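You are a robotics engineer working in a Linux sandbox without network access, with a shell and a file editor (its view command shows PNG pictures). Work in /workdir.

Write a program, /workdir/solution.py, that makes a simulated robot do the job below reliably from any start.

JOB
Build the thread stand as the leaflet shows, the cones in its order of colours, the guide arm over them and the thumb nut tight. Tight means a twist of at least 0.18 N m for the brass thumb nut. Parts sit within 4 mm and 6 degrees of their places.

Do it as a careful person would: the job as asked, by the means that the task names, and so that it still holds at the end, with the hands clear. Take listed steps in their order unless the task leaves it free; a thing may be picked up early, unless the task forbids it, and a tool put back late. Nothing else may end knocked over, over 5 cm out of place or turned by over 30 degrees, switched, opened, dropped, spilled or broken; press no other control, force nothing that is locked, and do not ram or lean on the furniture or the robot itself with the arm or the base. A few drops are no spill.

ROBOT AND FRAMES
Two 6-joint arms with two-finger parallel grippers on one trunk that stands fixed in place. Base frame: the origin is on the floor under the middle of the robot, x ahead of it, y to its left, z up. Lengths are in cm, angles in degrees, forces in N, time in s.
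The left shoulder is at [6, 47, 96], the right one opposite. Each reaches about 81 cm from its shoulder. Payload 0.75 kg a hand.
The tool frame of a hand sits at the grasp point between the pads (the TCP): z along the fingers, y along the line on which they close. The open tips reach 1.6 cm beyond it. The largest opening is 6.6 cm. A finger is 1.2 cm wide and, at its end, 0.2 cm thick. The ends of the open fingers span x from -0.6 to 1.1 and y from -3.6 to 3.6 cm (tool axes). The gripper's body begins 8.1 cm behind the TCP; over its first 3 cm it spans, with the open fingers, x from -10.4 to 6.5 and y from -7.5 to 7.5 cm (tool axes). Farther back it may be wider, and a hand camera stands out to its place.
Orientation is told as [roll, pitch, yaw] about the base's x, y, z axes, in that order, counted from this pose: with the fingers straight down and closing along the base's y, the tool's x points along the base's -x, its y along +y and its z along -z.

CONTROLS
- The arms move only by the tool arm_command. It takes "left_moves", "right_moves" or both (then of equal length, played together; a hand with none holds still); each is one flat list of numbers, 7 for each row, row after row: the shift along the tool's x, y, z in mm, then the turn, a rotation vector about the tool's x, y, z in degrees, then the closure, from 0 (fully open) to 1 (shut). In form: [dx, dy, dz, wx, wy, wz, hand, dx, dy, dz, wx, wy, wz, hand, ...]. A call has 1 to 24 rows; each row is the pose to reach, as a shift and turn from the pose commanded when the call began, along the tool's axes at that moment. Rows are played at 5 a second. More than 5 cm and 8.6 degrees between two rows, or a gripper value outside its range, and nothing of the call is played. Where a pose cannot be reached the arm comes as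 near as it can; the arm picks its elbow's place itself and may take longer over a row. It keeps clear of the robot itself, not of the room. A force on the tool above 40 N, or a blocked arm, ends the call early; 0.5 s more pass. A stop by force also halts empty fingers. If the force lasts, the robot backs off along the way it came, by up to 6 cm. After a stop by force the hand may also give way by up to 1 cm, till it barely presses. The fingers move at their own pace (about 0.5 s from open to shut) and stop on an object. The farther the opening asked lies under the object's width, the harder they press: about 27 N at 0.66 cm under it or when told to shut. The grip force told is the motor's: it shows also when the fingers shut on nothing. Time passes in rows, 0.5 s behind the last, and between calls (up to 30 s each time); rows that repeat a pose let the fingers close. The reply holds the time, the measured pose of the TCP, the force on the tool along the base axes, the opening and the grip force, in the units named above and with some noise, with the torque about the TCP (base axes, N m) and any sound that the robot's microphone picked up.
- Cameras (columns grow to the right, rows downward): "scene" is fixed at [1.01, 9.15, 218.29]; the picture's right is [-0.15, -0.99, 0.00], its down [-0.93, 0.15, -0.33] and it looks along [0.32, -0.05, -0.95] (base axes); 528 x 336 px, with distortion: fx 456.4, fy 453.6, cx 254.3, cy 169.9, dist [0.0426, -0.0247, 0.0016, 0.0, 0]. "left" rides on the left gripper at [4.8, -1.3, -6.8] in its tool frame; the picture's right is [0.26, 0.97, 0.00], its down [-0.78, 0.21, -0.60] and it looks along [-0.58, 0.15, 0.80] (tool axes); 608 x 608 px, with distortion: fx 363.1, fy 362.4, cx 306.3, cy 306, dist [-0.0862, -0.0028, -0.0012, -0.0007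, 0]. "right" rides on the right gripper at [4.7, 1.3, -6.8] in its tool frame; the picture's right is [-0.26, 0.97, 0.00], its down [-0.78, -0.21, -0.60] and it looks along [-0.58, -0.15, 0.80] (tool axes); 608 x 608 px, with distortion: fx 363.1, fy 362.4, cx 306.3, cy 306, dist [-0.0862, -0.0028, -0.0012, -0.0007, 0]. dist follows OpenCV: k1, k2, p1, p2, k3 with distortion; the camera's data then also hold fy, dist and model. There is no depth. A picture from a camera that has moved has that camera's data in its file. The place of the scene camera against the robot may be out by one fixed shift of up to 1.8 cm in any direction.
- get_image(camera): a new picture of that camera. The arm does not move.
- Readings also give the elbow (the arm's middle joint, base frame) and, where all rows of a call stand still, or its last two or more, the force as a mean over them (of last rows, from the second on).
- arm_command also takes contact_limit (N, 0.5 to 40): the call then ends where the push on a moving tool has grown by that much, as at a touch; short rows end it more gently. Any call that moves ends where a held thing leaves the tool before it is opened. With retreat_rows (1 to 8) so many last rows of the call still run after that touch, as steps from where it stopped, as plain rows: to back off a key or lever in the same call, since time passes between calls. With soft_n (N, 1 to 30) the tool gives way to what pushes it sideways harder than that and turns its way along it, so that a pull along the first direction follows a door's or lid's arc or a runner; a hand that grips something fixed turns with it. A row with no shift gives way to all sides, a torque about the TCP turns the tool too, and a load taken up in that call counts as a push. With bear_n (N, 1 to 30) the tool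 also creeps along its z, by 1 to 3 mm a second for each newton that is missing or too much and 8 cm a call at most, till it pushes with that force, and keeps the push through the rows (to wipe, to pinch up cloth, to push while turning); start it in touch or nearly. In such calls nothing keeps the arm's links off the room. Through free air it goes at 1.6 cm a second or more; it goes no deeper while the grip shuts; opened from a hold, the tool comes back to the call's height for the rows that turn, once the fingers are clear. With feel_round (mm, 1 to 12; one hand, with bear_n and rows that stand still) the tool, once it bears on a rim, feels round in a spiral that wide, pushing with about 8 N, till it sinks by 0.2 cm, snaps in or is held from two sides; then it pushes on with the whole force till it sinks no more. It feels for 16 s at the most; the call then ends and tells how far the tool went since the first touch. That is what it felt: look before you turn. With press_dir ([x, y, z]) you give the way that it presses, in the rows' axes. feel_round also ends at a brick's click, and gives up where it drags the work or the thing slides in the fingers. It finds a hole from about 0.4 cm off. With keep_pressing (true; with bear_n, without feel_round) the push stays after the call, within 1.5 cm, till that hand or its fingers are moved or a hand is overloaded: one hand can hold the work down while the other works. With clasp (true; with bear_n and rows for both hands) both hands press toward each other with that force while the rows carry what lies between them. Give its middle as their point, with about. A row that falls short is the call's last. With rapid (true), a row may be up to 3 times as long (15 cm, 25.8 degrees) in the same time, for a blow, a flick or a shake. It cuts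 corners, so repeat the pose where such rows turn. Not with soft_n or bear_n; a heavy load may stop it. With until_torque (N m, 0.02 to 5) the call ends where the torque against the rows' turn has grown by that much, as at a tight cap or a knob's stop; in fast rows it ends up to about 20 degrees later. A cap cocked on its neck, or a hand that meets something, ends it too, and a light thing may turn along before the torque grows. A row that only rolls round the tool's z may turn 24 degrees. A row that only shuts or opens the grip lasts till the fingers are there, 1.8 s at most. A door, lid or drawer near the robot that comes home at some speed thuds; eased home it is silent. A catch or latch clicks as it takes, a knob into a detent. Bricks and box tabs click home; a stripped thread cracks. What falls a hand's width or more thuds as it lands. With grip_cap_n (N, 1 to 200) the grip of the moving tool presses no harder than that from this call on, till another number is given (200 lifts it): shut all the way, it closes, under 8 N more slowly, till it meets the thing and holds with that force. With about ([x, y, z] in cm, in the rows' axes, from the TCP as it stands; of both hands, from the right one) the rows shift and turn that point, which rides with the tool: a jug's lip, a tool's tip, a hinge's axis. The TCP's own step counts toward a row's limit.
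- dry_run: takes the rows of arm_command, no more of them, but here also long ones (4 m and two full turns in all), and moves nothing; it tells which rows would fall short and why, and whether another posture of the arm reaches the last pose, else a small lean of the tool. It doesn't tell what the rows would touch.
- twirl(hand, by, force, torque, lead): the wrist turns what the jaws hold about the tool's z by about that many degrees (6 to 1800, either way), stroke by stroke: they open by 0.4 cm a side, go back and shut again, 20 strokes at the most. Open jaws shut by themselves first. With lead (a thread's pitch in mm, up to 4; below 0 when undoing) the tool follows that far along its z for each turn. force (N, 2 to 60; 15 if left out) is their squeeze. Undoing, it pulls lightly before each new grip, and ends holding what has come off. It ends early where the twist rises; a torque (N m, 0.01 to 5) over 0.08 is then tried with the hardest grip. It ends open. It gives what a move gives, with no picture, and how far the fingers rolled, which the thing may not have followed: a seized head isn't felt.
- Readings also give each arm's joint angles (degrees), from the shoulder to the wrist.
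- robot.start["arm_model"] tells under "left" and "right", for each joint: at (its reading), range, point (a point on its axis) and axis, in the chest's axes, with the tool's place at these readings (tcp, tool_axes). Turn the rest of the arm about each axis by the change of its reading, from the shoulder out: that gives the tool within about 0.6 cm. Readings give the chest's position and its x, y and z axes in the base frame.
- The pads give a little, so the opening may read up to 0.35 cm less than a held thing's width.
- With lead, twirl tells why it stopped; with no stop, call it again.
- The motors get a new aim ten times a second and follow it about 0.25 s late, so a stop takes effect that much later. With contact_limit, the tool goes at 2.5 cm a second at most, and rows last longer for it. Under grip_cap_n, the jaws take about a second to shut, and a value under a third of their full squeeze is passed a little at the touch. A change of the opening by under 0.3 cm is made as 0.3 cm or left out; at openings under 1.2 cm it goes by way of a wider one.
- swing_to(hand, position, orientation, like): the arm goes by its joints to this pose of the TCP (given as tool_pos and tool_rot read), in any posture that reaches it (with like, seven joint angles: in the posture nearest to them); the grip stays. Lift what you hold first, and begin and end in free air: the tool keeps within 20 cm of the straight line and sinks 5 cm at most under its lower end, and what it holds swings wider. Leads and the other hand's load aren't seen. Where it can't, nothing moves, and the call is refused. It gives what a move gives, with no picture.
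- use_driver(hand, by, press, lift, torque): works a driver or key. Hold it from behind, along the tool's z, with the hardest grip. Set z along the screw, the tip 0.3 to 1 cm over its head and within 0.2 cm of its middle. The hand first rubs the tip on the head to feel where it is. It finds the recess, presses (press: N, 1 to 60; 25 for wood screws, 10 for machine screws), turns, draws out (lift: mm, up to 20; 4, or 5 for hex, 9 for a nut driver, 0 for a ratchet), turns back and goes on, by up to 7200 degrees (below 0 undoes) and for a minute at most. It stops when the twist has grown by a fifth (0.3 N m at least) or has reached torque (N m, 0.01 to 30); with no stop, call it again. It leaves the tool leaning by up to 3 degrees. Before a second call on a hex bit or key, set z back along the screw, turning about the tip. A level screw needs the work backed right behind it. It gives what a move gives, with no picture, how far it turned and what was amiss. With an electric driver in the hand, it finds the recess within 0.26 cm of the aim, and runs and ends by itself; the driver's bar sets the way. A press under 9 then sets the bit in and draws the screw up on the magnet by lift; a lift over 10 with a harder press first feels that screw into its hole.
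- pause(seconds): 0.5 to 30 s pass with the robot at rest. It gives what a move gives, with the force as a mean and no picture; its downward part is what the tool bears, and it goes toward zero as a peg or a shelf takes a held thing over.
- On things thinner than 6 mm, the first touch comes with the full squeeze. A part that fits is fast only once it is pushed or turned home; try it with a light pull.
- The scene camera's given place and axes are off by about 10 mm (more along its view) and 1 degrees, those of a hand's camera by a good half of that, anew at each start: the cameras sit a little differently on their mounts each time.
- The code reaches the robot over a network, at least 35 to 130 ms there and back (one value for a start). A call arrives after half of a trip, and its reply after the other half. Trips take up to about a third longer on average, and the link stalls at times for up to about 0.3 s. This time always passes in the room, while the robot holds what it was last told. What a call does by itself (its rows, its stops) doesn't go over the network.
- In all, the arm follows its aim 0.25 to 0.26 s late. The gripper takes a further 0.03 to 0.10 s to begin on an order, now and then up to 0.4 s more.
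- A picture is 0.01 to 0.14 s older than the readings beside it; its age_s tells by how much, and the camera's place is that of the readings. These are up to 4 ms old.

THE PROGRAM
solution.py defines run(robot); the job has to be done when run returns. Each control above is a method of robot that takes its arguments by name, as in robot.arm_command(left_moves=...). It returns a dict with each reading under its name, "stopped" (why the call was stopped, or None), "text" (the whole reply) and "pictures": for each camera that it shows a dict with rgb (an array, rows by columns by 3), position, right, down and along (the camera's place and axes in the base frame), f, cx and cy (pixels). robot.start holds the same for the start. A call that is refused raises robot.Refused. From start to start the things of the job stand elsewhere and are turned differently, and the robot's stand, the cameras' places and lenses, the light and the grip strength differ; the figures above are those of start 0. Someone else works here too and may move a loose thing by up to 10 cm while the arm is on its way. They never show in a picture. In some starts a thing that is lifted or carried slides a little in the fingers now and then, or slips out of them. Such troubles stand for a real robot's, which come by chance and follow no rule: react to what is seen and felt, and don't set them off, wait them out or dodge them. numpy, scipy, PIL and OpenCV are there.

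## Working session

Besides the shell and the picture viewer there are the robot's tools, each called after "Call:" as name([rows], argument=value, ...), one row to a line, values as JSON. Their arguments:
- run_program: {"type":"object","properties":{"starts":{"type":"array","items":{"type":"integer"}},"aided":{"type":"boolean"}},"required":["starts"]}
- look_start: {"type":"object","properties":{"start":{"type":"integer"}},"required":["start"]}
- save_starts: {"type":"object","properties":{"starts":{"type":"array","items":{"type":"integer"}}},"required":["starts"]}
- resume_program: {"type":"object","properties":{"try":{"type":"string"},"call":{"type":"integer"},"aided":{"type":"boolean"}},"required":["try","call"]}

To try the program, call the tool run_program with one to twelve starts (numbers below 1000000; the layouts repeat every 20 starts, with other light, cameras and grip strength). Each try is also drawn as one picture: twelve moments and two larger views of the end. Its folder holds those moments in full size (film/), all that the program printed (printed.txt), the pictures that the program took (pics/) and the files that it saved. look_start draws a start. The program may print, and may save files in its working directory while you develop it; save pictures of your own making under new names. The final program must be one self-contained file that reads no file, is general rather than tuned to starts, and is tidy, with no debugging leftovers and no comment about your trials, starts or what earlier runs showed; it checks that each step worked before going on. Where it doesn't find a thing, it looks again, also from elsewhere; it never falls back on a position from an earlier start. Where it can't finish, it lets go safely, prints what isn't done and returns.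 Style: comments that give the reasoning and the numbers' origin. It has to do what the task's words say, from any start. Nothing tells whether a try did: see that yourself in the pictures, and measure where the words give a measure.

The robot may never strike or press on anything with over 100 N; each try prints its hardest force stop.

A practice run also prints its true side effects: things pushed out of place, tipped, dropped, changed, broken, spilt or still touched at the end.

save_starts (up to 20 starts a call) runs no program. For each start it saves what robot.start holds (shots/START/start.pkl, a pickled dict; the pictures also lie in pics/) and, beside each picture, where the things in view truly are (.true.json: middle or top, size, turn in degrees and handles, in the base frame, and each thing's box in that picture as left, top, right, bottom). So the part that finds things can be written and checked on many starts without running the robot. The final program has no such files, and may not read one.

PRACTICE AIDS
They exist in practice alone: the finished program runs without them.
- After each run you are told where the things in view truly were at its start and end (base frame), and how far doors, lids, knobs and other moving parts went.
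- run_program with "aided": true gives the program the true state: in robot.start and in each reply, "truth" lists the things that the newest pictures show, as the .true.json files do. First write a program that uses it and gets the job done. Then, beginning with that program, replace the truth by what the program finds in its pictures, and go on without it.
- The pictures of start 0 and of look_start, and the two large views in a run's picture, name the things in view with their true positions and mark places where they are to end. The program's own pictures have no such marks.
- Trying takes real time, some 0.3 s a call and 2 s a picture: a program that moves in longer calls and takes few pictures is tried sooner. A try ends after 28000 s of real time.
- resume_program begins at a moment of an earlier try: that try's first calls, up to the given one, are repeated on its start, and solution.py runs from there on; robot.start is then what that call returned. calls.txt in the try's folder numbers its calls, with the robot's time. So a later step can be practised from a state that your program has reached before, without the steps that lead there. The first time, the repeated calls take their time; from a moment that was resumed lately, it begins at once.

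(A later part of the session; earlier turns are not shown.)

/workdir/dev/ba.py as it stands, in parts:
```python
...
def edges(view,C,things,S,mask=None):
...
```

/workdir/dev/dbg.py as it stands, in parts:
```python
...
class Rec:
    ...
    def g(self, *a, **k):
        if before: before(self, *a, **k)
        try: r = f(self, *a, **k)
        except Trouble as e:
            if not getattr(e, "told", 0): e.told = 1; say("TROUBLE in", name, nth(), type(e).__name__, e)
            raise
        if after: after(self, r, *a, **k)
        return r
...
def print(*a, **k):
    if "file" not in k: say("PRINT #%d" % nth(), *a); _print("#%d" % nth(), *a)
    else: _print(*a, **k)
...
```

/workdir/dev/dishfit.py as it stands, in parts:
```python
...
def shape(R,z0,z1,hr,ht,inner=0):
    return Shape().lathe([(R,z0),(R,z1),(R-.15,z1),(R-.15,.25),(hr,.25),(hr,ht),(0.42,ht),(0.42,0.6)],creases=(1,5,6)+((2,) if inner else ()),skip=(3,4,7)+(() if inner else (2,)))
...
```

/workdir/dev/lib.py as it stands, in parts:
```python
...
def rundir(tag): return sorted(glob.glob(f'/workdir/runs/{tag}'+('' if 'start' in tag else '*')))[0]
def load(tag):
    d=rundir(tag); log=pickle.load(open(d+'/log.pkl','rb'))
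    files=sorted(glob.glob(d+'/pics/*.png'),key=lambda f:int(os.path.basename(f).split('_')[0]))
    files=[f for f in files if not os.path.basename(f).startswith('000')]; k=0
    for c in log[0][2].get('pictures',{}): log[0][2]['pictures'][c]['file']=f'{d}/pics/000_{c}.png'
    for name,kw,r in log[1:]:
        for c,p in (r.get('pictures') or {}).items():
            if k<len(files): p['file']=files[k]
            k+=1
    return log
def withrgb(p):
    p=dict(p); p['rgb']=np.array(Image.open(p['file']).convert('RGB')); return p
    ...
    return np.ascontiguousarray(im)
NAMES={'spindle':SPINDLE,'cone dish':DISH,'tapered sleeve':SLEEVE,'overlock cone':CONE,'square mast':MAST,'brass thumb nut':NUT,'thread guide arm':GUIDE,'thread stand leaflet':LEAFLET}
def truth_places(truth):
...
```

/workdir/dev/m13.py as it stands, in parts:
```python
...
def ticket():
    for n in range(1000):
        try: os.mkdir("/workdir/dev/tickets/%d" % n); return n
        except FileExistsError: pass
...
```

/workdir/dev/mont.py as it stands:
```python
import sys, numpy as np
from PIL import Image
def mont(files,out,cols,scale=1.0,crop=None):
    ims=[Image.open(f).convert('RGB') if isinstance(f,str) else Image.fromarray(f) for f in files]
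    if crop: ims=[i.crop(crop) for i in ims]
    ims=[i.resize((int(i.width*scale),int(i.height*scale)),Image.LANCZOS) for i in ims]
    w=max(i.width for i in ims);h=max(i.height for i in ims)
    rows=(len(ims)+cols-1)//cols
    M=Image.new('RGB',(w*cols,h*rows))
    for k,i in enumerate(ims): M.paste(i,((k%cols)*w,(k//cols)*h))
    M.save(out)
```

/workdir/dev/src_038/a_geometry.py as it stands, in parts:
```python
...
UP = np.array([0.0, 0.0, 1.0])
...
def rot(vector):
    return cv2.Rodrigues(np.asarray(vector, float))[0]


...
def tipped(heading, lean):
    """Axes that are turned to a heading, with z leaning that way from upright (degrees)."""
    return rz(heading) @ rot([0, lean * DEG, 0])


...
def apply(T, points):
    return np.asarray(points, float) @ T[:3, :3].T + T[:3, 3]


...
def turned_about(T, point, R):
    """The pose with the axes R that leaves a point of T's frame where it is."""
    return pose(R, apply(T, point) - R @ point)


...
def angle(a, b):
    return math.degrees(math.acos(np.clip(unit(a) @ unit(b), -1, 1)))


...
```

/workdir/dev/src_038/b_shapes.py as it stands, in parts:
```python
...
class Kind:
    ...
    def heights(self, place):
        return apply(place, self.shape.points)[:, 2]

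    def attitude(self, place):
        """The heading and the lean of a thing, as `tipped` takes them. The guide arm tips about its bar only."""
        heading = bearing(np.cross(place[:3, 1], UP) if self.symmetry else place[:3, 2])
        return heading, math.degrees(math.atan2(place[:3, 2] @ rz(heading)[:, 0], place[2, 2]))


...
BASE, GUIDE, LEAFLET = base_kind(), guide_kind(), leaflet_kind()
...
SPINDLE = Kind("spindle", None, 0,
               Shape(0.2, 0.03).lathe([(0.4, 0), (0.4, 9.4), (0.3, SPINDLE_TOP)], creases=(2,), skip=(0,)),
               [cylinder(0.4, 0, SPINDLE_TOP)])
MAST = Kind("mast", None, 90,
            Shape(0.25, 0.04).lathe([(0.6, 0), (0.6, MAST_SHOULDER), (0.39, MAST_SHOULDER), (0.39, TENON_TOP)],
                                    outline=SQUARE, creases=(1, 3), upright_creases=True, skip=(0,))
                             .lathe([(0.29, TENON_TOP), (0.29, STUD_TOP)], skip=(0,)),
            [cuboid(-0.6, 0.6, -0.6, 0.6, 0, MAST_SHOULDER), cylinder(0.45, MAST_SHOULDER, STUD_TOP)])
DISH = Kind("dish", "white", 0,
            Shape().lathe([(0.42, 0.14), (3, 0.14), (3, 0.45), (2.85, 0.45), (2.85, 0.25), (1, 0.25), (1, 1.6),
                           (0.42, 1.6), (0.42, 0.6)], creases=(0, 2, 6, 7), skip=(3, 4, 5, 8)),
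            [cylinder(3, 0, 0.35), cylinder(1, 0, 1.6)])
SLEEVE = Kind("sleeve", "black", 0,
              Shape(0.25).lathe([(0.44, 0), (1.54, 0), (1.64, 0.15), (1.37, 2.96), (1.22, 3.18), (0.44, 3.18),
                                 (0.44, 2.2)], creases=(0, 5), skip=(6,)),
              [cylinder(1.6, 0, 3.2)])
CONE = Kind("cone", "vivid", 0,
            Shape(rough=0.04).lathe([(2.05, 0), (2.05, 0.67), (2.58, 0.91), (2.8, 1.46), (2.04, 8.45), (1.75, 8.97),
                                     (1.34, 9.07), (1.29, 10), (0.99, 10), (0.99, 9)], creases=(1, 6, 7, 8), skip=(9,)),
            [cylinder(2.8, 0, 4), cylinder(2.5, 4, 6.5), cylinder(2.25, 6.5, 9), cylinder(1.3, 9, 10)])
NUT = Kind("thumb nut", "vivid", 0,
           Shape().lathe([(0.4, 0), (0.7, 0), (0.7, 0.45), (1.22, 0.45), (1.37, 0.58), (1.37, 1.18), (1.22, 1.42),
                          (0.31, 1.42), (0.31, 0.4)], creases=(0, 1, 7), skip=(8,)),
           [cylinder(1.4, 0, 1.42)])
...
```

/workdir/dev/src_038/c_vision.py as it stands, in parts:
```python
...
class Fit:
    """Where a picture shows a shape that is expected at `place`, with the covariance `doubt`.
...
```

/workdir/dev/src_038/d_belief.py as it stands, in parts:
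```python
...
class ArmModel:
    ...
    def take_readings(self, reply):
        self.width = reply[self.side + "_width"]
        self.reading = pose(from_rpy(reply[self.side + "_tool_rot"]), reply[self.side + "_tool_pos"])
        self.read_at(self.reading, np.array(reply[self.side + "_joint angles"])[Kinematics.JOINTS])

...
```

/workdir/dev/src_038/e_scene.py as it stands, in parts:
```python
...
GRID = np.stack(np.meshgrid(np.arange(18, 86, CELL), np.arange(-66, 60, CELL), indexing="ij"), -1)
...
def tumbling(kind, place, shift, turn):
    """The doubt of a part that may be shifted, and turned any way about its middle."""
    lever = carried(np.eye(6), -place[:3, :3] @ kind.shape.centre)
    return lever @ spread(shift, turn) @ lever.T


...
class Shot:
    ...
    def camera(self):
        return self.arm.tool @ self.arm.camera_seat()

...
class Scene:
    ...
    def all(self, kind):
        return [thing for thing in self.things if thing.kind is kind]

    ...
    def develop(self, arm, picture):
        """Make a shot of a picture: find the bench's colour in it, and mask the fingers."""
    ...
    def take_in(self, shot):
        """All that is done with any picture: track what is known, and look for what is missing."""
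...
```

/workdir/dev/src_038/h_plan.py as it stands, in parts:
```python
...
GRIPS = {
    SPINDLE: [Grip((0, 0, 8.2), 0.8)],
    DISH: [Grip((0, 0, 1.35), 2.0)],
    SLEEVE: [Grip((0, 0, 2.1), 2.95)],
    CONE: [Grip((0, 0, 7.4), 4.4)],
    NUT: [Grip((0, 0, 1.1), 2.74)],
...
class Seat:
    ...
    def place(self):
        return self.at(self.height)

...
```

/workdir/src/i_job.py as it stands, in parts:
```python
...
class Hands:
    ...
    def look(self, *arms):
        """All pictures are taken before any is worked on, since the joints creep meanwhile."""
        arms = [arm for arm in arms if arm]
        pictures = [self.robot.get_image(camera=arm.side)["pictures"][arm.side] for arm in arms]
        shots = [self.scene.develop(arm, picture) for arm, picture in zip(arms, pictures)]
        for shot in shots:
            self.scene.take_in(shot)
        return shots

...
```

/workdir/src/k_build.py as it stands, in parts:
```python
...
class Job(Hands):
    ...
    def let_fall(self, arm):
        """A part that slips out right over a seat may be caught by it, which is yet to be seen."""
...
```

```bash
cd /workdir/dev; cat > rp.py <<'EOF'
"""Open-loop replay of perception from a snap. for job,shot,call,o in replay(run,snap,last): ..."""
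from lib import *
import lib
class _U2(pickle.Unpickler):
    def persistent_load(self,p): return None if p[0]=='robot' else GRIPS[vars(lib)[p[1]]][p[2]] if p[0]=='grip' else vars(lib)[p[1]]
    def find_class(self,m,n): return vars(lib)[n] if n in vars(lib) and isinstance(vars(lib)[n],type) and not m.startswith('numpy') else super().find_class(m,n)
KEY={NUT:"nut",GUIDE:"guide",SLEEVE:"sleeve",CONE:"overlock",DISH:"dish",SPINDLE:"spindle",MAST:"mast"}
def truth(r,kind,near):
    c=[x for x in r.get('truth') or [] if KEY[kind] in x['name']]
    if not c: return None
    x=min(c,key=lambda x:np.linalg.norm(np.array(x['centre'])-UP*74-near)); return np.array(x['centre'])-UP*74,x.get('tilt'),x.get('yaw')
def replay(run,snap,last,lose=None,base=0):
    log=[l for l in load(run) if 'refused' not in l[2]]
    job,arm,_,_,_,_,o=_U2(open(rundir(run)+'/snap/%d.pkl'%snap,'rb')).load()
    job.scene.__dict__.setdefault('corner',GRID[0,-1]); job.scene.__dict__.setdefault('swept',np.zeros(GRID.shape[:2],bool)); thing=arm.load
    for call in range(snap+1,last+1):
        name,kw,r=log[call-base]
        if name=='get_image':
            a=job.arms[kw['camera']=='right']; o+=1
            shot=job.scene.develop(a,withrgb(r['pictures'][a.side])); shot.reply=r
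            yield job,thing,shot,call,o
        else:
            for a in job.arms: a.take_readings(r)
            if call==lose: job.let_fall(arm)
EOF
cat > /tmp/h1.py <<'EOF'
import sys; sys.path.insert(0,'/workdir/dev')
from rp import *
run,snap,lose,last=sys.argv[1],*map(int,sys.argv[2:5])
for job,t,shot,call,o in replay(run,snap,last,lose):
    job.scene.take_in(shot)
    if call>lose: print(call,o,'%.0fcm'%np.linalg.norm(t.middle-shot.camera[:3,3]),t in shot.seen,t.unsure,t.middle,np.round(t.kind.attitude(t.place)),truth(shot.reply,t.kind,t.middle))
EOF
grep -E "^(    o|  REVIEW|MOVED|TAKE|STANDUP)" ../runs/039_start205/dbg.txt | awk '/o186/{p=1} p' | head -30 | cut -c1-150; awk '/^LOWER #279/{p=1} p' ../runs/039_start200/dbg.txt | grep -v swing | head -24 | cut -c1-150
```

```text
    o186 r -slee7 0.16/0.14/1/0.1
    o187 r 
    o188 r 
TAKE #446 slee6 [34.8   9.11 -0.03] left tilt 0 heading -53 grip [0.  0.  2.1] cost 0.0 cpu 290
MOVED slee7 [36.27 -1.82  1.61] [37.03 -0.68  0.39]
  REVIEW o189 slee7 unsure 1 seen True [37.89 -1.21  1.63] att -31 37 sup 0.61 con 0.68 TRUE [38.7 -1.7  1.5] tilt 95 yaw 129.0
    o189 l 
  REVIEW o190 slee7 unsure 0 seen True [37.62 -0.76  2.08] att -30 34 sup 0.62 con 0.64 TRUE [38.7 -1.7  1.5] tilt 95 yaw 129.0
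    o190 l 
    o191 l -slee7 0.36/0.14/3/1.2
    o201 l 
    o202 r 
STANDUP #477 slee7 [37.61 -0.76  2.08] att -30 35 cpu 307
STANDUP #477 slee7 [37.61 -0.76  2.08] att -30 35 cpu 311
STANDUP #477 slee7 [37.61 -0.76  2.08] att -30 35 cpu 314
STANDUP #477 slee7 [37.61 -0.76  2.08] att -30 35 cpu 318
STANDUP #477 slee7 [37.61 -0.76  2.08] att -30 35 cpu 322
STANDUP #477 slee7 [37.61 -0.76  2.08] att -30 35 cpu 327
STANDUP #477 slee7 [37.61 -0.76  2.08] att -30 35 cpu 330
STANDUP #477 slee7 [37.61 -0.76  2.08] att -30 35 cpu 334
STANDUP #477 slee7 [37.61 -0.76  2.08] att -30 35 cpu 337
STANDUP #477 slee7 [37.61 -0.76  2.08] att -30 35 cpu 341
STANDUP #477 slee7 [37.61 -0.76  2.08] att -30 35 cpu 344
STANDUP #477 slee7 [37.61 -0.76  2.08] att -30 35 cpu 349
STANDUP #477 slee7 [37.61 -0.76  2.08] att -30 35 cpu 354
STANDUP #477 slee7 [37.61 -0.76  2.08] att -30 35 cpu 358
STANDUP #477 slee7 [37.61 -0.76  2.08] att -30 35 cpu 362
STANDUP #477 slee7 [37.61 -0.76  2.08] att -30 35 cpu 365
STANDUP #477 slee7 [37.61 -0.76  2.08] att -30 35 cpu 370
STANDUP #477 slee7 [37.61 -0.76  2.08] att -30 35 cpu 374
LOWER #279 [39.84  3.74  2.68] fingers [ 0.28  0.16 -0.95] lean 151
TROUBLE in travel 280 Trouble no clear way for the left arm
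PRINT #280 no clear way for the left arm
   #281 line l z8.9 miss [ 0.09 -0.04  0.06] [0.02 0.02 0.08] t596 F[7.4, -6.4, -6.0] M[-0.12, 0.03, -0.17] w5.76 g33
   #282 line l z11.3 miss [-0.04  0.05 -0.19] [0.1  0.24 0.29] t598 F[0.7, -0.8, -4.6] M[-0.13, -0.01, -0.14] w5.76 g33
   #283 line l z14.0 miss [ 0.04  0.05 -0.05] [ 0.   -0.01  0.2 ] t599 F[1.3, -0.3, -5.0] M[-0.14, -0.08, -0.17] w5.76 g33
   #283 open r 6.6 t599 F[-0.1, -0.1, 1.2] M[-0.07, 0.07, 0.0] w6.59 g0
LOWER #283 [45.93  6.73  2.91] fingers [ 0.1  -0.14 -0.98] lean 142
   #286 line l z3.6 miss [-0.08 -0.02 -0.02] [0.19 0.19 0.11] t606 F[-6.5, 5.9, 3.6] M[0.14, 0.21, 0.01] w5.76 g33
   #287 line l z2.8 miss [-0.16  0.06 -0.11] [ 0.22  0.27 -0.14] t607 F[-7.1, 7.5, 3.0] M[0.11, 0.15, 0.04] w5.76 g32
   #288 open l 7.5 t609 F[-5.7, 7.7, 1.8] M[0.05, 0.07, 0.04] w6.59 g0
   #289 line l z8.2 miss [-0.13  0.02 -0.22] [ 0.1   0.44 -0.31] t610 F[0.5, -0.2, -4.4] M[-0.18, -0.09, 0.01] w6.59 g0
   #290 open l 6.6 t612 F[5.5, -6.7, -2.9] M[0.12, 0.19, 0.04] w6.59 g0
MOVED dish4 [46.04  6.7   2.  ] [45.58  7.5   0.94]
  REVIEW o99 dish4 unsure 1 seen True [45.54  7.52  1.85] att 62 0 sup 0.57 con 0.63 TRUE [45.7  7.3  1.4] tilt 142 yaw -40.0
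    o99 l 
   #292 open l 6.6 t618 F[-4.7, 7.2, 2.2] M[-0.18, -0.02, -0.04] w6.59 g0
  REVIEW o100 dish4 unsure 0 seen True [45.54  7.53  1.89] att 53 0 sup 0.57 con 0.63 None
    o100 l 
TAKE #293 dish10 [52.29 21.8   0.01] left tilt 28 heading 21 grip [0.   0.   1.35] cost 0.9 cpu 663
   #294 open l 3.5 t625 F[-2.7, 5.7, 1.0] M[0.03, -0.01, -0.04] w3.49 g0
   #295 open l 3.5 t626 F[-5.8, 5.6, 1.3] M[-0.17, -0.06, -0.07] w3.49 g0
    o101 l 
   #297 line l z4.0 miss [ 0.09 -0.03  0.19] [-0.04 -0.31 -0.16] t628 F[0.1, -1.1, 2.0] M[0.08, 0.08, 0.14] w3.49 g0
```

```bash
cd /workdir/runs; for d in 039_start20{0,1,2,3,4,5,6,7} 034* 035* 036* 037* 038* 031*; do [ -f $d/dbg.txt ] || continue; echo -n "$d: "; grep -E "^(PRINT #[0-9]* .*slipped|LOWER)" $d/dbg.txt | while read l; do n=$(echo $l | sed 's/^[A-Z]* #\([0-9]*\).*/\1/'); s=$(ls $d/snap 2>/dev/null | sed 's/.pkl//' | sort -n | awk -v n=$n '$1<=n' | tail -1); echo -n "$(echo $l | cut -c1-1)$n/$s/$(echo $l | awk '{print $4}') "; done; echo; done; head -3 038*/dbg.txt | cut -c1-100; head -c 600 034*/dbg.txt
```

```text
039_start200: P146/141/dish L279/278/3.74 L283/278/6.73 P306/302/dish 
039_start201: P272/267/sleeve P309/304/sleeve 
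039_start202: P484/478/guide 
039_start203: P160/156/dish P210/206/dish 
039_start204: P385/381/cone L405/404/2. P431/429/cone 
039_start205: P279/275/sleeve P303/298/sleeve 
039_start206: P365/360/cone L382/381/11.24 P410/406/cone P604/588/guide P673/669/thumb 
039_start207: P521/517/guide P542/538/guide P615/610/thumb 
038_start202: P559/554/thumb L578/577/32.13 P609/605/thumb 
031_start141: P53/53/spindle 
031_start144: P44/44/spindle P164/164/dish P291/291/sleeve P413/413/cone P520/520/mast 
031_start145: P49/49/thumb P322/322/sleeve 
031_start147: P53/53/spindle P155/155/dish P266/266/sleeve P347/347/cone P445/445/mast P479/479/guide 
031_start149: P45/45/spindle P165/165/dish P288/288/sleeve 
031_start152: P291/291/sleeve P627/627/thumb 
CHECKPOINT nut call 541
   #541 open r 2.7 t729 F[-10.1, -13.3, -4.2] M[0.15, -0.03, 0.11] w2.67 g0
   #542 swing r [ 52.  35.  36. -27.  85.  44.] miss [ 0.1   0.32 -0.44 -0.17  0.23  0.04]head: cannot open '034*/dbg.txt' for reading: No such file or directory
```

```bash
cd /workdir/dev; cat > /tmp/h1.py <<'EOF'
import sys; sys.path.insert(0,'/workdir/dev')
from rp import *
run,snap,lose,last=sys.argv[1],*map(int,sys.argv[2:5]); base=int(sys.argv[5]) if len(sys.argv)>5 else 0
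def likeliest(self, shot, kind, place, but):
        if kind.symmetry:
            axes = [place[:3, :3] @ rot([math.pi, 0, 0])]
        else:
            axes = [tipped(heading, lean) for lean in range(0, 181, 45)
                    for heading in range(0, 360, 45 if lean % 180 else 360)]
        places = [place] + [turned_about(place, kind.shape.centre, R) for R in axes]
        screens, shift = self.screens(shot, but), 0.5 + 0.15 * kind.shape.radius
        fits = [Fit(shot.view, shot.camera, kind.shape, kind.paint, place, tumbling(kind, place, shift, 12), screens,
                    self.rng) for place in places]
        fits.sort(key=lambda f:-f.evidence); shown=[]
        for f in fits:
            if f.support>0.45 and all(angle(f.place[:3,2],g.place[:3,2])>20 for g in shown) and len(shown)<4:
                shown.append(f); L=f.edges.weight.sum()
                print('      att %4.0f %4.0f sup %.2f con %.2f share %.2f len %.0f ev %.1f ev4 %.1f low %.2f surp %.1f'%(*kind.attitude(f.place),f.support,f.contrast,f.share,L,f.evidence,L*(f.support-.4),kind.heights(f.place).min(),f.surprise),apply(f.place,kind.shape.centre))
        return fits[0]
Scene.likeliest=likeliest
for job,t,shot,call,o in replay(run,snap,last,lose,base):
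    if call>lose: t.unsure=t.unsure or 1
    job.scene.take_in(shot)
    if call>lose: print(call,o,'%.0fcm'%np.linalg.norm(t.middle-shot.camera[:3,3]),t in shot.seen,t.unsure,t.middle,np.round(t.kind.attitude(t.place)),truth(shot.reply,t.kind,t.middle))
EOF
(./py /tmp/h1.py 039_start200 278 288 300; ./py /tmp/h1.py 039_start200 141 146 175;  ./py /tmp/h1.py 039_start203 206 210 222) > /tmp/o1.txt 2>&1 & (./py /tmp/h1.py 038_start202 554 559 574 540; ./py /tmp/h1.py 039_start204 429 431 442;  ./py /tmp/h1.py 039_start201 267 272 285 ) > /tmp/o2.txt 2>&1; wait; cat /tmp/o1.txt /tmp/o2.txt | cut -c1-150
```

```text
      att   67    0 sup 0.56 con 0.63 share 1.00 len 86 ev 27.2 ev4 14.2 low 1.10 surp 1.5 [45.54  7.53  1.84]
      att  144  177 sup 0.75 con 1.00 share 1.00 len 46 ev 23.2 ev4 16.3 low -0.06 surp 1.0 [45.64  7.45  0.72]
      att  143   95 sup 0.50 con 0.38 share 1.00 len 84 ev 21.4 ev4 8.7 low -1.91 surp 4.1 [44.75  8.12  1.03]
      att  -37   78 sup 0.69 con 1.00 share 1.00 len 46 ev 20.6 ev4 13.7 low -1.98 surp 1.5 [45.83  7.3   1.1 ]
291 99 18cm True 1 [45.53  7.53  1.87] [50.  0.] None
      att  167    0 sup 0.56 con 0.60 share 1.00 len 84 ev 26.2 ev4 13.5 low 1.09 surp 0.3 [45.61  7.54  1.84]
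      att  -14  179 sup 0.76 con 0.61 share 1.00 len 48 ev 24.8 ev4 17.6 low 0.06 surp 3.9 [45.47  7.55  0.81]
      att   -6   77 sup 0.69 con 1.00 share 1.00 len 46 ev 20.6 ev4 13.7 low -1.91 surp 2.8 [45.9   7.51  1.16]
      att  174   96 sup 0.48 con 0.39 share 1.00 len 84 ev 19.0 ev4 6.4 low -1.85 surp 3.6 [44.55  7.64  1.08]
293 100 18cm True 0 [45.53  7.54  1.89] [21.  0.] None
296 101 13cm False 1 [45.53  7.54  1.89] [21.  0.] None
298 102 12cm False 1 [45.53  7.54  1.89] [20.  0.] None
300 103 12cm False 1 [45.53  7.54  1.89] [20.  0.] None
      att  117  178 sup 0.74 con 0.91 share 1.00 len 30 ev 14.7 ev4 10.2 low 0.51 surp 2.6 [59.09  8.86  1.28]
      att  115  111 sup 0.56 con 0.67 share 0.44 len 27 ev 8.4 ev4 4.3 low -1.96 surp 3.2 [59.59  8.18  0.68]
      att -180  128 sup 0.50 con -0.01 share 1.00 len 33 ev 8.3 ev4 3.4 low 0.63 surp 3.0 [62.56  6.88  2.71]
      att  -68   65 sup 0.69 con 0.96 share 0.61 len 18 ev 8.0 ev4 5.3 low -1.51 surp 2.7 [59.58  7.94  1.51]
      att -177  142 sup 0.70 con 0.49 share 0.30 len 16 ev 7.3 ev4 4.9 low -1.65 surp 2.9 [66.94 20.21 -0.15]
      att   21   38 sup 0.68 con 0.18 share 0.17 len 17 ev 7.1 ev4 4.6 low -2.03 surp 2.0 [67.03 19.66  0.39]
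      att   26   13 sup 0.67 con 0.00 share 0.10 len 11 ev 4.5 ev4 2.9 low -0.30 surp 1.2 [67.65 20.21  1.05]
      att -171  172 sup 0.74 con 0.26 share 0.10 len 7 ev 3.6 ev4 2.5 low 0.11 surp 0.8 [67.83 19.97  0.97]
150 62 25cm False 2 [58.65 11.64  0.87] [0. 0.] None
      att -141  179 sup 0.71 con 0.94 share 0.82 len 19 ev 8.8 ev4 5.9 low 0.25 surp 1.9 [59.82 10.02  1.  ]
      att -166  115 sup 0.57 con 0.67 share 0.38 len 19 ev 6.2 ev4 3.3 low -1.93 surp 2.1 [61.03 10.29  0.61]
      att   17   66 sup 0.67 con 0.84 share 0.70 len 13 ev 5.4 ev4 3.5 low -1.65 surp 2.8 [61.23 10.42  1.38]
      att  153   88 sup 0.64 con 0.63 share 0.20 len 11 ev 4.3 ev4 2.6 low -3.25 surp 2.2 [61.04  9.23 -0.24]
      att   94  138 sup 0.56 con 0.32 share 0.29 len 12 ev 3.6 ev4 1.8 low -0.88 surp 0.6 [52.14 21.98  0.8 ]
      att -135   45 sup 0.49 con 0.34 share 0.23 len 13 ev 3.1 ev4 1.2 low -1.55 surp 0.4 [52.51 21.87  1.08]
      att  -29   25 sup 0.47 con 0.03 share 0.23 len 14 ev 3.1 ev4 1.0 low -1.51 surp 2.2 [52.01 22.01  0.42]
      att   43  139 sup 0.50 con 0.43 share 0.28 len 11 ev 2.7 ev4 1.1 low -0.38 surp 0.7 [52.64 21.8   1.27]
      att -112   73 sup 0.64 con 0.32 share 0.46 len 41 ev 15.9 ev4 9.7 low -3.30 surp 3.0 [42.24 19.86 -0.23]
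      att -119  178 sup 0.76 con 0.74 share 0.59 len 29 ev 15.0 ev4 10.6 low -0.65 surp 0.9 [42.16 20.12  0.11]
      att -119   92 sup 0.68 con 0.56 share 0.32 len 27 ev 11.6 ev4 7.5 low -2.85 surp 1.6 [42.17 19.84  0.12]
      att  -72    2 sup 0.69 con 0.51 share 0.22 len 17 ev 7.2 ev4 4.7 low 0.33 surp 0.4 [42.16 20.08  1.14]
      att  -22    4 sup 0.62 con 0.56 share 0.21 len 9 ev 3.2 ev4 1.9 low 0.04 surp 0.6 [67.79 22.4   0.97]
      att  -18   27 sup 0.67 con 0.38 share 0.18 len 8 ev 3.2 ev4 2.1 low -1.84 surp 2.2 [67.47 22.15  0.17]
      att  -87   84 sup 0.47 con 0.40 share 0.38 len 15 ev 3.1 ev4 1.0 low -1.66 surp 1.6 [67.45 23.22  1.39]
      att   89   90 sup 0.57 con 0.78 share 0.34 len 8 ev 2.6 ev4 1.4 low -0.98 surp 2.4 [67.38 23.86  2.03]
153 63 34cm False 2 [58.65 11.64  0.87] [0. 0.] None
      att   77  178 sup 0.75 con 0.99 share 0.93 len 28 ev 13.7 ev4 9.6 low 0.52 surp 2.3 [58.69  8.83  1.28]
      att  -96   67 sup 0.73 con 0.98 share 0.48 len 15 ev 7.0 ev4 4.8 low -1.49 surp 2.5 [58.68  7.89  1.54]
      att   85  113 sup 0.53 con 0.60 share 0.31 len 21 ev 5.9 ev4 2.7 low -1.83 surp 2.7 [58.66  7.96  0.76]
      att  111   75 sup 0.48 con 0.44 share 0.34 len 24 ev 5.5 ev4 2.0 low -3.20 surp 3.1 [58.97  8.   -0.13]
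      att   51    1 sup 0.69 con 0.19 share 0.98 len 94 ev 40.9 ev4 26.8 low 0.19 surp 0.5 [52.48 21.69  0.98]
      att   42   78 sup 0.65 con 0.11 share 0.54 len 55 ev 22.2 ev4 13.9 low -2.68 surp 1.9 [53.19 22.35  0.4 ]
      att -138  109 sup 0.72 con 0.02 share 0.48 len 34 ev 15.9 ev4 10.8 low -3.03 surp 2.6 [52.28 21.48 -0.33]
      att   19   84 sup 0.75 con 0.07 share 0.19 len 23 ev 11.4 ev4 8.0 low -3.07 surp 2.3 [52.52 22.29 -0.02]
155 64 25cm False 2 [58.65 11.64  0.87] [0. 0.] None
      att   50  179 sup 0.71 con 0.75 share 0.84 len 26 ev 11.9 ev4 8.1 low -0.29 surp 1.3 [60.5  10.52  0.46]
      att   -1   37 sup 0.61 con -0.01 share 0.84 len 33 ev 11.8 ev4 6.9 low 0.65 surp 2.6 [62.6  11.14  3.03]
      att  164  138 sup 0.53 con -0.06 share 0.97 len 39 ev 10.8 ev4 5.0 low 1.81 surp 3.0 [62.49 11.25  3.48]
      att -153   95 sup 0.61 con 0.63 share 0.30 len 23 ev 8.2 ev4 4.8 low -2.67 surp 2.2 [60.42 10.31  0.27]
      att  131    3 sup 0.61 con 0.51 share 0.24 len 14 ev 4.9 ev4 2.8 low 0.25 surp 0.7 [52.31 21.49  1.14]
      att   -9   34 sup 0.60 con 0.07 share 0.91 len 36 ev 12.3 ev4 7.0 low -0.56 surp 1.7 [64.69 12.34  1.73]
      att  175  131 sup 0.49 con 0.11 share 0.86 len 32 ev 7.8 ev4 2.9 low -0.13 surp 1.8 [64.28 12.9   1.84]
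      att -171   90 sup 0.49 con 0.21 share 0.43 len 28 ev 6.8 ev4 2.6 low -3.60 surp 2.5 [62.28 11.22 -0.61]
      att   22   65 sup 0.68 con 1.00 share 0.35 len 13 ev 5.4 ev4 3.5 low -3.04 surp 2.7 [63.1  11.65 -0.03]
157 65 26cm False 2 [58.65 11.64  0.87] [0. 0.] None
160 66 51cm True 2 [60.33 10.12  0.87] [149.   0.] None
      att  139  178 sup 0.74 con 0.97 share 0.94 len 46 ev 22.9 ev4 15.9 low 0.93 surp 1.9 [58.82  9.73  1.7 ]
      att   -2   39 sup 0.59 con 0.41 share 1.00 len 44 ev 14.6 ev4 8.1 low 1.64 surp 3.7 [61.72  9.97  4.08]
      att  -47   73 sup 0.64 con 1.00 share 0.71 len 33 ev 12.7 ev4 7.8 low -0.94 surp 2.5 [58.92  9.61  2.13]
      att -180  144 sup 0.49 con 0.55 share 1.00 len 47 ev 11.6 ev4 4.5 low 1.69 surp 2.7 [61.13 10.84  3.13]
162 67 17cm True 1 [58.8   9.76  1.73] [138. 178.] None
      att   36    0 sup 0.54 con 0.62 share 0.96 len 85 ev 24.9 ev4 12.1 low 2.07 surp 4.0 [58.72  9.86  2.82]
      att  137  177 sup 0.74 con 0.98 share 0.93 len 46 ev 22.5 ev4 15.6 low 0.95 surp 0.2 [58.79  9.77  1.72]
      att  -47   73 sup 0.64 con 1.00 share 0.71 len 32 ev 12.5 ev4 7.7 low -0.91 surp 1.6 [58.89  9.64  2.16]
164 68 16cm True 1 [58.69  9.88  2.86] [40.  0.] None
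      att  -50  179 sup 0.75 con 0.33 share 0.81 len 55 ev 27.4 ev4 19.2 low 1.05 surp 1.1 [58.63  9.93  1.79]
      att   71    0 sup 0.47 con 0.38 share 0.82 len 94 ev 20.3 ev4 6.3 low 2.13 surp 0.4 [58.73  9.9   2.87]
      att  -19   61 sup 0.54 con 0.54 share 0.61 len 36 ev 10.3 ev4 4.9 low -0.88 surp 2.3 [58.86  9.83  2.08]
170 69 11cm True 1 [58.63  9.94  1.8 ] [-47. 179.] None
      att  -28  179 sup 0.68 con 0.21 share 0.82 len 58 ev 24.7 ev4 16.0 low 1.03 surp 0.1 [58.68  9.91  1.77]
172 70 10cm True 1 [58.65  9.93  1.78] [-34. 179.] None
213 85 33cm True 2 [39.72  8.37  0.87] [152.   0.] (array([39.9,  8.2,  0.8]), 0, 161.0)
      att -146    1 sup 0.63 con 0.26 share 1.00 len 81 ev 30.5 ev4 18.4 low 0.21 surp 0.2 [39.62  8.38  0.99]
      att -147   96 sup 0.56 con 0.52 share 1.00 len 83 ev 25.5 ev4 13.1 low -3.08 surp 1.7 [39.12  8.06 -0.15]
      att   33   84 sup 0.72 con 0.60 share 1.00 len 47 ev 21.9 ev4 14.9 low -2.86 surp 3.4 [39.89  8.56  0.19]
      att -145  174 sup 0.69 con 0.79 share 1.00 len 45 ev 20.0 ev4 13.2 low -1.08 surp 1.3 [39.6   8.37 -0.24]
216 86 18cm True 2 [39.68  8.41  0.87] [-157.    0.] (array([39.9,  8.2,  0.8]), 0, 161.0)
      att -147    1 sup 0.63 con 0.26 share 1.00 len 81 ev 30.5 ev4 18.4 low 0.21 surp 0.3 [39.57  8.37  0.99]
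      att -147   96 sup 0.56 con 0.51 share 1.00 len 83 ev 26.2 ev4 13.7 low -3.02 surp 1.7 [39.04  8.03 -0.09]
      att -134  174 sup 0.69 con 0.75 share 1.00 len 45 ev 19.7 ev4 13.0 low -1.16 surp 1.4 [39.66  8.37 -0.33]
      att   32   83 sup 0.68 con 0.68 share 1.00 len 45 ev 19.2 ev4 12.5 low -3.05 surp 1.6 [39.94  8.67  0.  ]
218 87 18cm True 2 [39.68  8.41  0.88] [-158.    0.] (array([39.9,  8.2,  0.8]), 0, 161.0)
221 88 42cm True 2 [39.67  8.41  0.88] [-159.    0.] (array([39.9,  8.2,  0.8]), 0, 161.0)
      att  143   90 sup 0.69 con 0.94 share 1.00 len 19 ev 8.5 ev4 5.6 low -0.30 surp 1.0 [40.94 -2.99  1.07]
      att  -48   84 sup 0.60 con 0.64 share 1.00 len 20 ev 7.1 ev4 4.1 low -0.41 surp 0.8 [40.85 -2.77  0.95]
      att   83  121 sup 0.49 con 0.60 share 1.00 len 29 ev 6.9 ev4 2.6 low -0.67 surp 1.3 [41.06 -2.68  0.74]
      att   75   96 sup 0.45 con 0.52 share 1.00 len 29 ev 5.8 ev4 1.5 low -0.83 surp 1.5 [40.79 -2.89  0.57]
563 5 25cm True 2 [40.88 -3.03  1.16] [143.  90.] (array([40.6, -3.4,  1.4]), 90, -127.0)
      att  143   91 sup 0.76 con 1.00 share 1.00 len 35 ev 17.9 ev4 12.6 low 0.14 surp 0.8 [40.48 -3.25  1.51]
      att   55  144 sup 0.55 con 0.99 share 1.00 len 53 ev 15.8 ev4 7.8 low 0.36 surp 1.4 [40.37 -3.33  1.64]
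      att -117   31 sup 0.67 con 1.00 share 1.00 len 35 ev 14.6 ev4 9.4 low 0.45 surp 2.0 [40.39 -3.11  1.41]
      att  -37   91 sup 0.50 con 0.98 share 1.00 len 52 ev 13.0 ev4 5.2 low 0.09 surp 1.2 [40.22 -3.02  1.47]
565 6 13cm True 1 [40.44 -3.25  1.55] [143.  91.] (array([40.6, -3.4,  1.4]), 90, -127.0)
      att  143   91 sup 0.75 con 1.00 share 1.00 len 36 ev 18.2 ev4 12.7 low 0.14 surp 0.1 [40.48 -3.2   1.51]
      att  112   11 sup 0.64 con 1.00 share 1.00 len 36 ev 14.1 ev4 8.7 low 0.54 surp 1.0 [40.42 -3.17  1.36]
      att  -69  175 sup 0.46 con 0.91 share 1.00 len 53 ev 11.4 ev4 3.4 low 1.31 surp 1.5 [40.04 -2.82  2.14]
      att  -38   97 sup 0.45 con 1.00 share 1.00 len 56 ev 11.4 ev4 3.0 low -0.05 surp 0.9 [40.36 -3.13  1.36]
567 7 13cm True 0 [40.55 -3.27  1.4 ] [143.  90.] (array([40.6, -3.4,  1.4]), 90, -127.0)
      att  142   96 sup 0.65 con 0.96 share 1.00 len 37 ev 14.8 ev4 9.2 low -0.01 surp 0.8 [40.64 -3.32  1.39]
      att  138  116 sup 0.47 con 0.63 share 1.00 len 43 ev 9.3 ev4 2.8 low 0.26 surp 1.7 [40.5  -3.29  1.69]
      att  -39   84 sup 0.50 con 0.41 share 1.00 len 37 ev 9.2 ev4 3.7 low -0.98 surp 1.6 [40.76 -3.36  0.38]
571 8 13cm True 0 [40.57 -3.28  1.38] [143.  90.] (array([40.6, -3.4,  1.4]), 90, -127.0)
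      att  142   96 sup 0.66 con 0.80 share 1.00 len 40 ev 16.2 ev4 10.2 low -0.44 surp 1.1 [40.82 -3.26  0.96]
      att  137  117 sup 0.50 con 0.57 share 1.00 len 50 ev 12.8 ev4 5.3 low 0.44 surp 1.6 [40.43 -3.3   1.86]
      att  -39   84 sup 0.52 con 0.41 share 1.00 len 42 ev 11.4 ev4 5.2 low -1.14 surp 2.0 [40.79 -3.44  0.23]
573 9 11cm True 0 [40.58 -3.29  1.38] [143.  91.] (array([40.6, -3.4,  1.4]), 90, -127.0)
      att  116   66 sup 0.47 con 0.29 share 1.00 len 72 ev 15.7 ev4 4.9 low 2.44 surp 4.0 [49.09 15.88  6.47]
      att  -74   96 sup 0.55 con 0.47 share 1.00 len 50 ev 15.2 ev4 7.7 low 1.87 surp 5.1 [50.53 12.74  4.28]
      att  -48  136 sup 0.51 con 0.11 share 1.00 len 56 ev 14.8 ev4 6.4 low -2.53 surp 3.9 [51.2  14.61  1.96]
      att  -72   99 sup 0.68 con 0.47 share 1.00 len 48 ev 21.0 ev4 13.7 low 1.18 surp 2.7 [50.96 11.67  3.74]
435 185 31cm True 2 [51.03 11.54  3.59] [-72.  99.] (array([52.2, 10.3,  2.4]), 96, 24.0)
      att  -78   94 sup 0.61 con 0.73 share 0.67 len 46 ev 16.6 ev4 9.7 low -0.91 surp 2.6 [52.91 10.1   1.65]
438 186 26cm True 1 [52.99 10.18  1.48] [-73.  97.] (array([52.2, 10.3,  2.4]), 96, 24.0)
      att  -71   98 sup 0.64 con 0.51 share 0.97 len 64 ev 25.1 ev4 15.6 low 0.19 surp 1.6 [51.35 10.29  2.7 ]
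      att  107   70 sup 0.46 con 0.45 share 0.90 len 69 ev 14.7 ev4 4.4 low -1.20 surp 3.5 [51.44 10.83  2.64]
      att -101   57 sup 0.46 con 0.37 share 0.91 len 62 ev 13.3 ev4 4.0 low -4.09 surp 1.6 [53.59  9.72  0.34]
441 187 26cm True 0 [52.32 10.    2.32] [-72.  97.] (array([52.2, 10.3,  2.4]), 96, 24.0)
      att   -2   49 sup 0.47 con 0.42 share 0.61 len 11 ev 2.4 ev4 0.8 low -0.33 surp 1.3 [44.98 -2.81  1.87]
      att -178  128 sup 0.46 con 0.41 share 0.58 len 11 ev 2.3 ev4 0.6 low 0.12 surp 1.3 [44.81 -2.48  2.05]
      att  -95   93 sup 0.45 con 0.61 share 0.47 len 9 ev 1.8 ev4 0.5 low 0.52 surp 1.1 [44.57 -2.66  2.08]
      att   89  171 sup 0.55 con 0.65 share 0.83 len 32 ev 9.8 ev4 4.9 low 0.21 surp 1.5 [29.99  5.48  1.96]
      att -100   89 sup 0.70 con 0.79 share 0.38 len 16 ev 7.2 ev4 4.7 low 0.04 surp 2.4 [29.97  5.03  1.71]
      att   73   96 sup 0.51 con 0.90 share 0.69 len 26 ev 6.7 ev4 2.9 low 0.67 surp 1.9 [30.02  5.68  2.18]
      att  -90  139 sup 0.69 con 0.71 share 0.47 len 15 ev 6.4 ev4 4.2 low -1.04 surp 2.4 [30.17  5.29  0.95]
      att    1   49 sup 0.52 con 0.57 share 0.56 len 9 ev 2.3 ev4 1.0 low -0.87 surp 0.9 [45.37 -3.    1.33]
      att -176   46 sup 0.59 con 0.56 share 0.27 len 5 ev 1.8 ev4 1.0 low -0.60 surp 1.3 [45.   -3.66  1.61]
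      att   61  131 sup 0.59 con -0.09 share 0.26 len 7 ev 2.2 ev4 1.2 low 1.33 surp 2.7 [43.27  4.72  3.29]
276 120 25cm False 2 [46.2   8.05  1.59] [0. 0.] (array([29.7,  4.7,  1.6]), 0, -28.0)
      att  -91   93 sup 0.48 con 0.39 share 0.51 len 10 ev 2.2 ev4 0.8 low 0.63 surp 1.5 [42.83 -4.17  2.19]
      att    2   38 sup 0.48 con 0.19 share 0.35 len 8 ev 1.9 ev4 0.7 low -0.12 surp 1.4 [43.33 -4.12  2.08]
      att   44  139 sup 0.45 con 0.32 share 0.27 len 7 ev 1.5 ev4 0.4 low -0.10 surp 1.2 [42.95 -4.08  1.89]
279 121 35cm False 2 [46.2   8.05  1.59] [0. 0.] (array([29.7,  4.7,  1.6]), 0, -28.0)
      att  -34   92 sup 0.65 con 0.80 share 0.57 len 13 ev 5.2 ev4 3.3 low 0.52 surp 1.3 [30.94  6.26  2.11]
      att -126   81 sup 0.76 con 0.96 share 0.30 len 9 ev 4.6 ev4 3.3 low 0.71 surp 1.9 [30.63  5.99  2.55]
      att  110  169 sup 0.78 con 1.00 share 0.22 len 9 ev 4.6 ev4 3.3 low 0.59 surp 1.6 [30.68  6.06  2.38]
      att  146   88 sup 0.61 con 0.83 share 0.50 len 12 ev 4.5 ev4 2.6 low 0.33 surp 1.3 [30.9   6.22  2.01]
      att   10   90 sup 0.55 con 0.36 share 0.87 len 15 ev 4.4 ev4 2.2 low 1.07 surp 1.6 [50.58 -3.46  2.71]
      att -143   99 sup 0.54 con 0.50 share 0.63 len 9 ev 2.6 ev4 1.3 low 1.12 surp 2.0 [50.96 -3.83  2.68]
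      att  -78   45 sup 0.65 con 0.59 share 0.26 len 6 ev 2.4 ev4 1.5 low 0.24 surp 1.4 [50.34 -3.54  2.45]
      att -173   89 sup 0.59 con 0.69 share 0.55 len 7 ev 2.4 ev4 1.3 low 0.80 surp 1.5 [50.57 -3.95  2.46]
      att -180   44 sup 0.68 con 0.80 share 0.56 len 10 ev 4.4 ev4 2.8 low -0.38 surp 1.0 [24.87  5.56  1.83]
      att    0  136 sup 0.63 con 0.76 share 0.46 len 10 ev 3.7 ev4 2.3 low -0.10 surp 0.9 [24.93  5.48  1.89]
      att  -86   93 sup 0.78 con 1.00 share 0.16 len 5 ev 2.8 ev4 2.0 low 0.39 surp 0.8 [25.17  5.3   1.94]
      att  -36   57 sup 0.75 con 0.99 share 0.14 len 6 ev 2.8 ev4 2.0 low -0.29 surp 1.3 [25.14  5.32  1.86]
281 122 32cm True 2 [24.84  5.61  1.78] [-179.   44.] (array([29.7,  4.7,  1.6]), 0, -28.0)
283 123 18cm False 2 [24.84  5.62  1.78] [-179.   44.] (array([29.7,  4.7,  1.6]), 0, -28.0)
```

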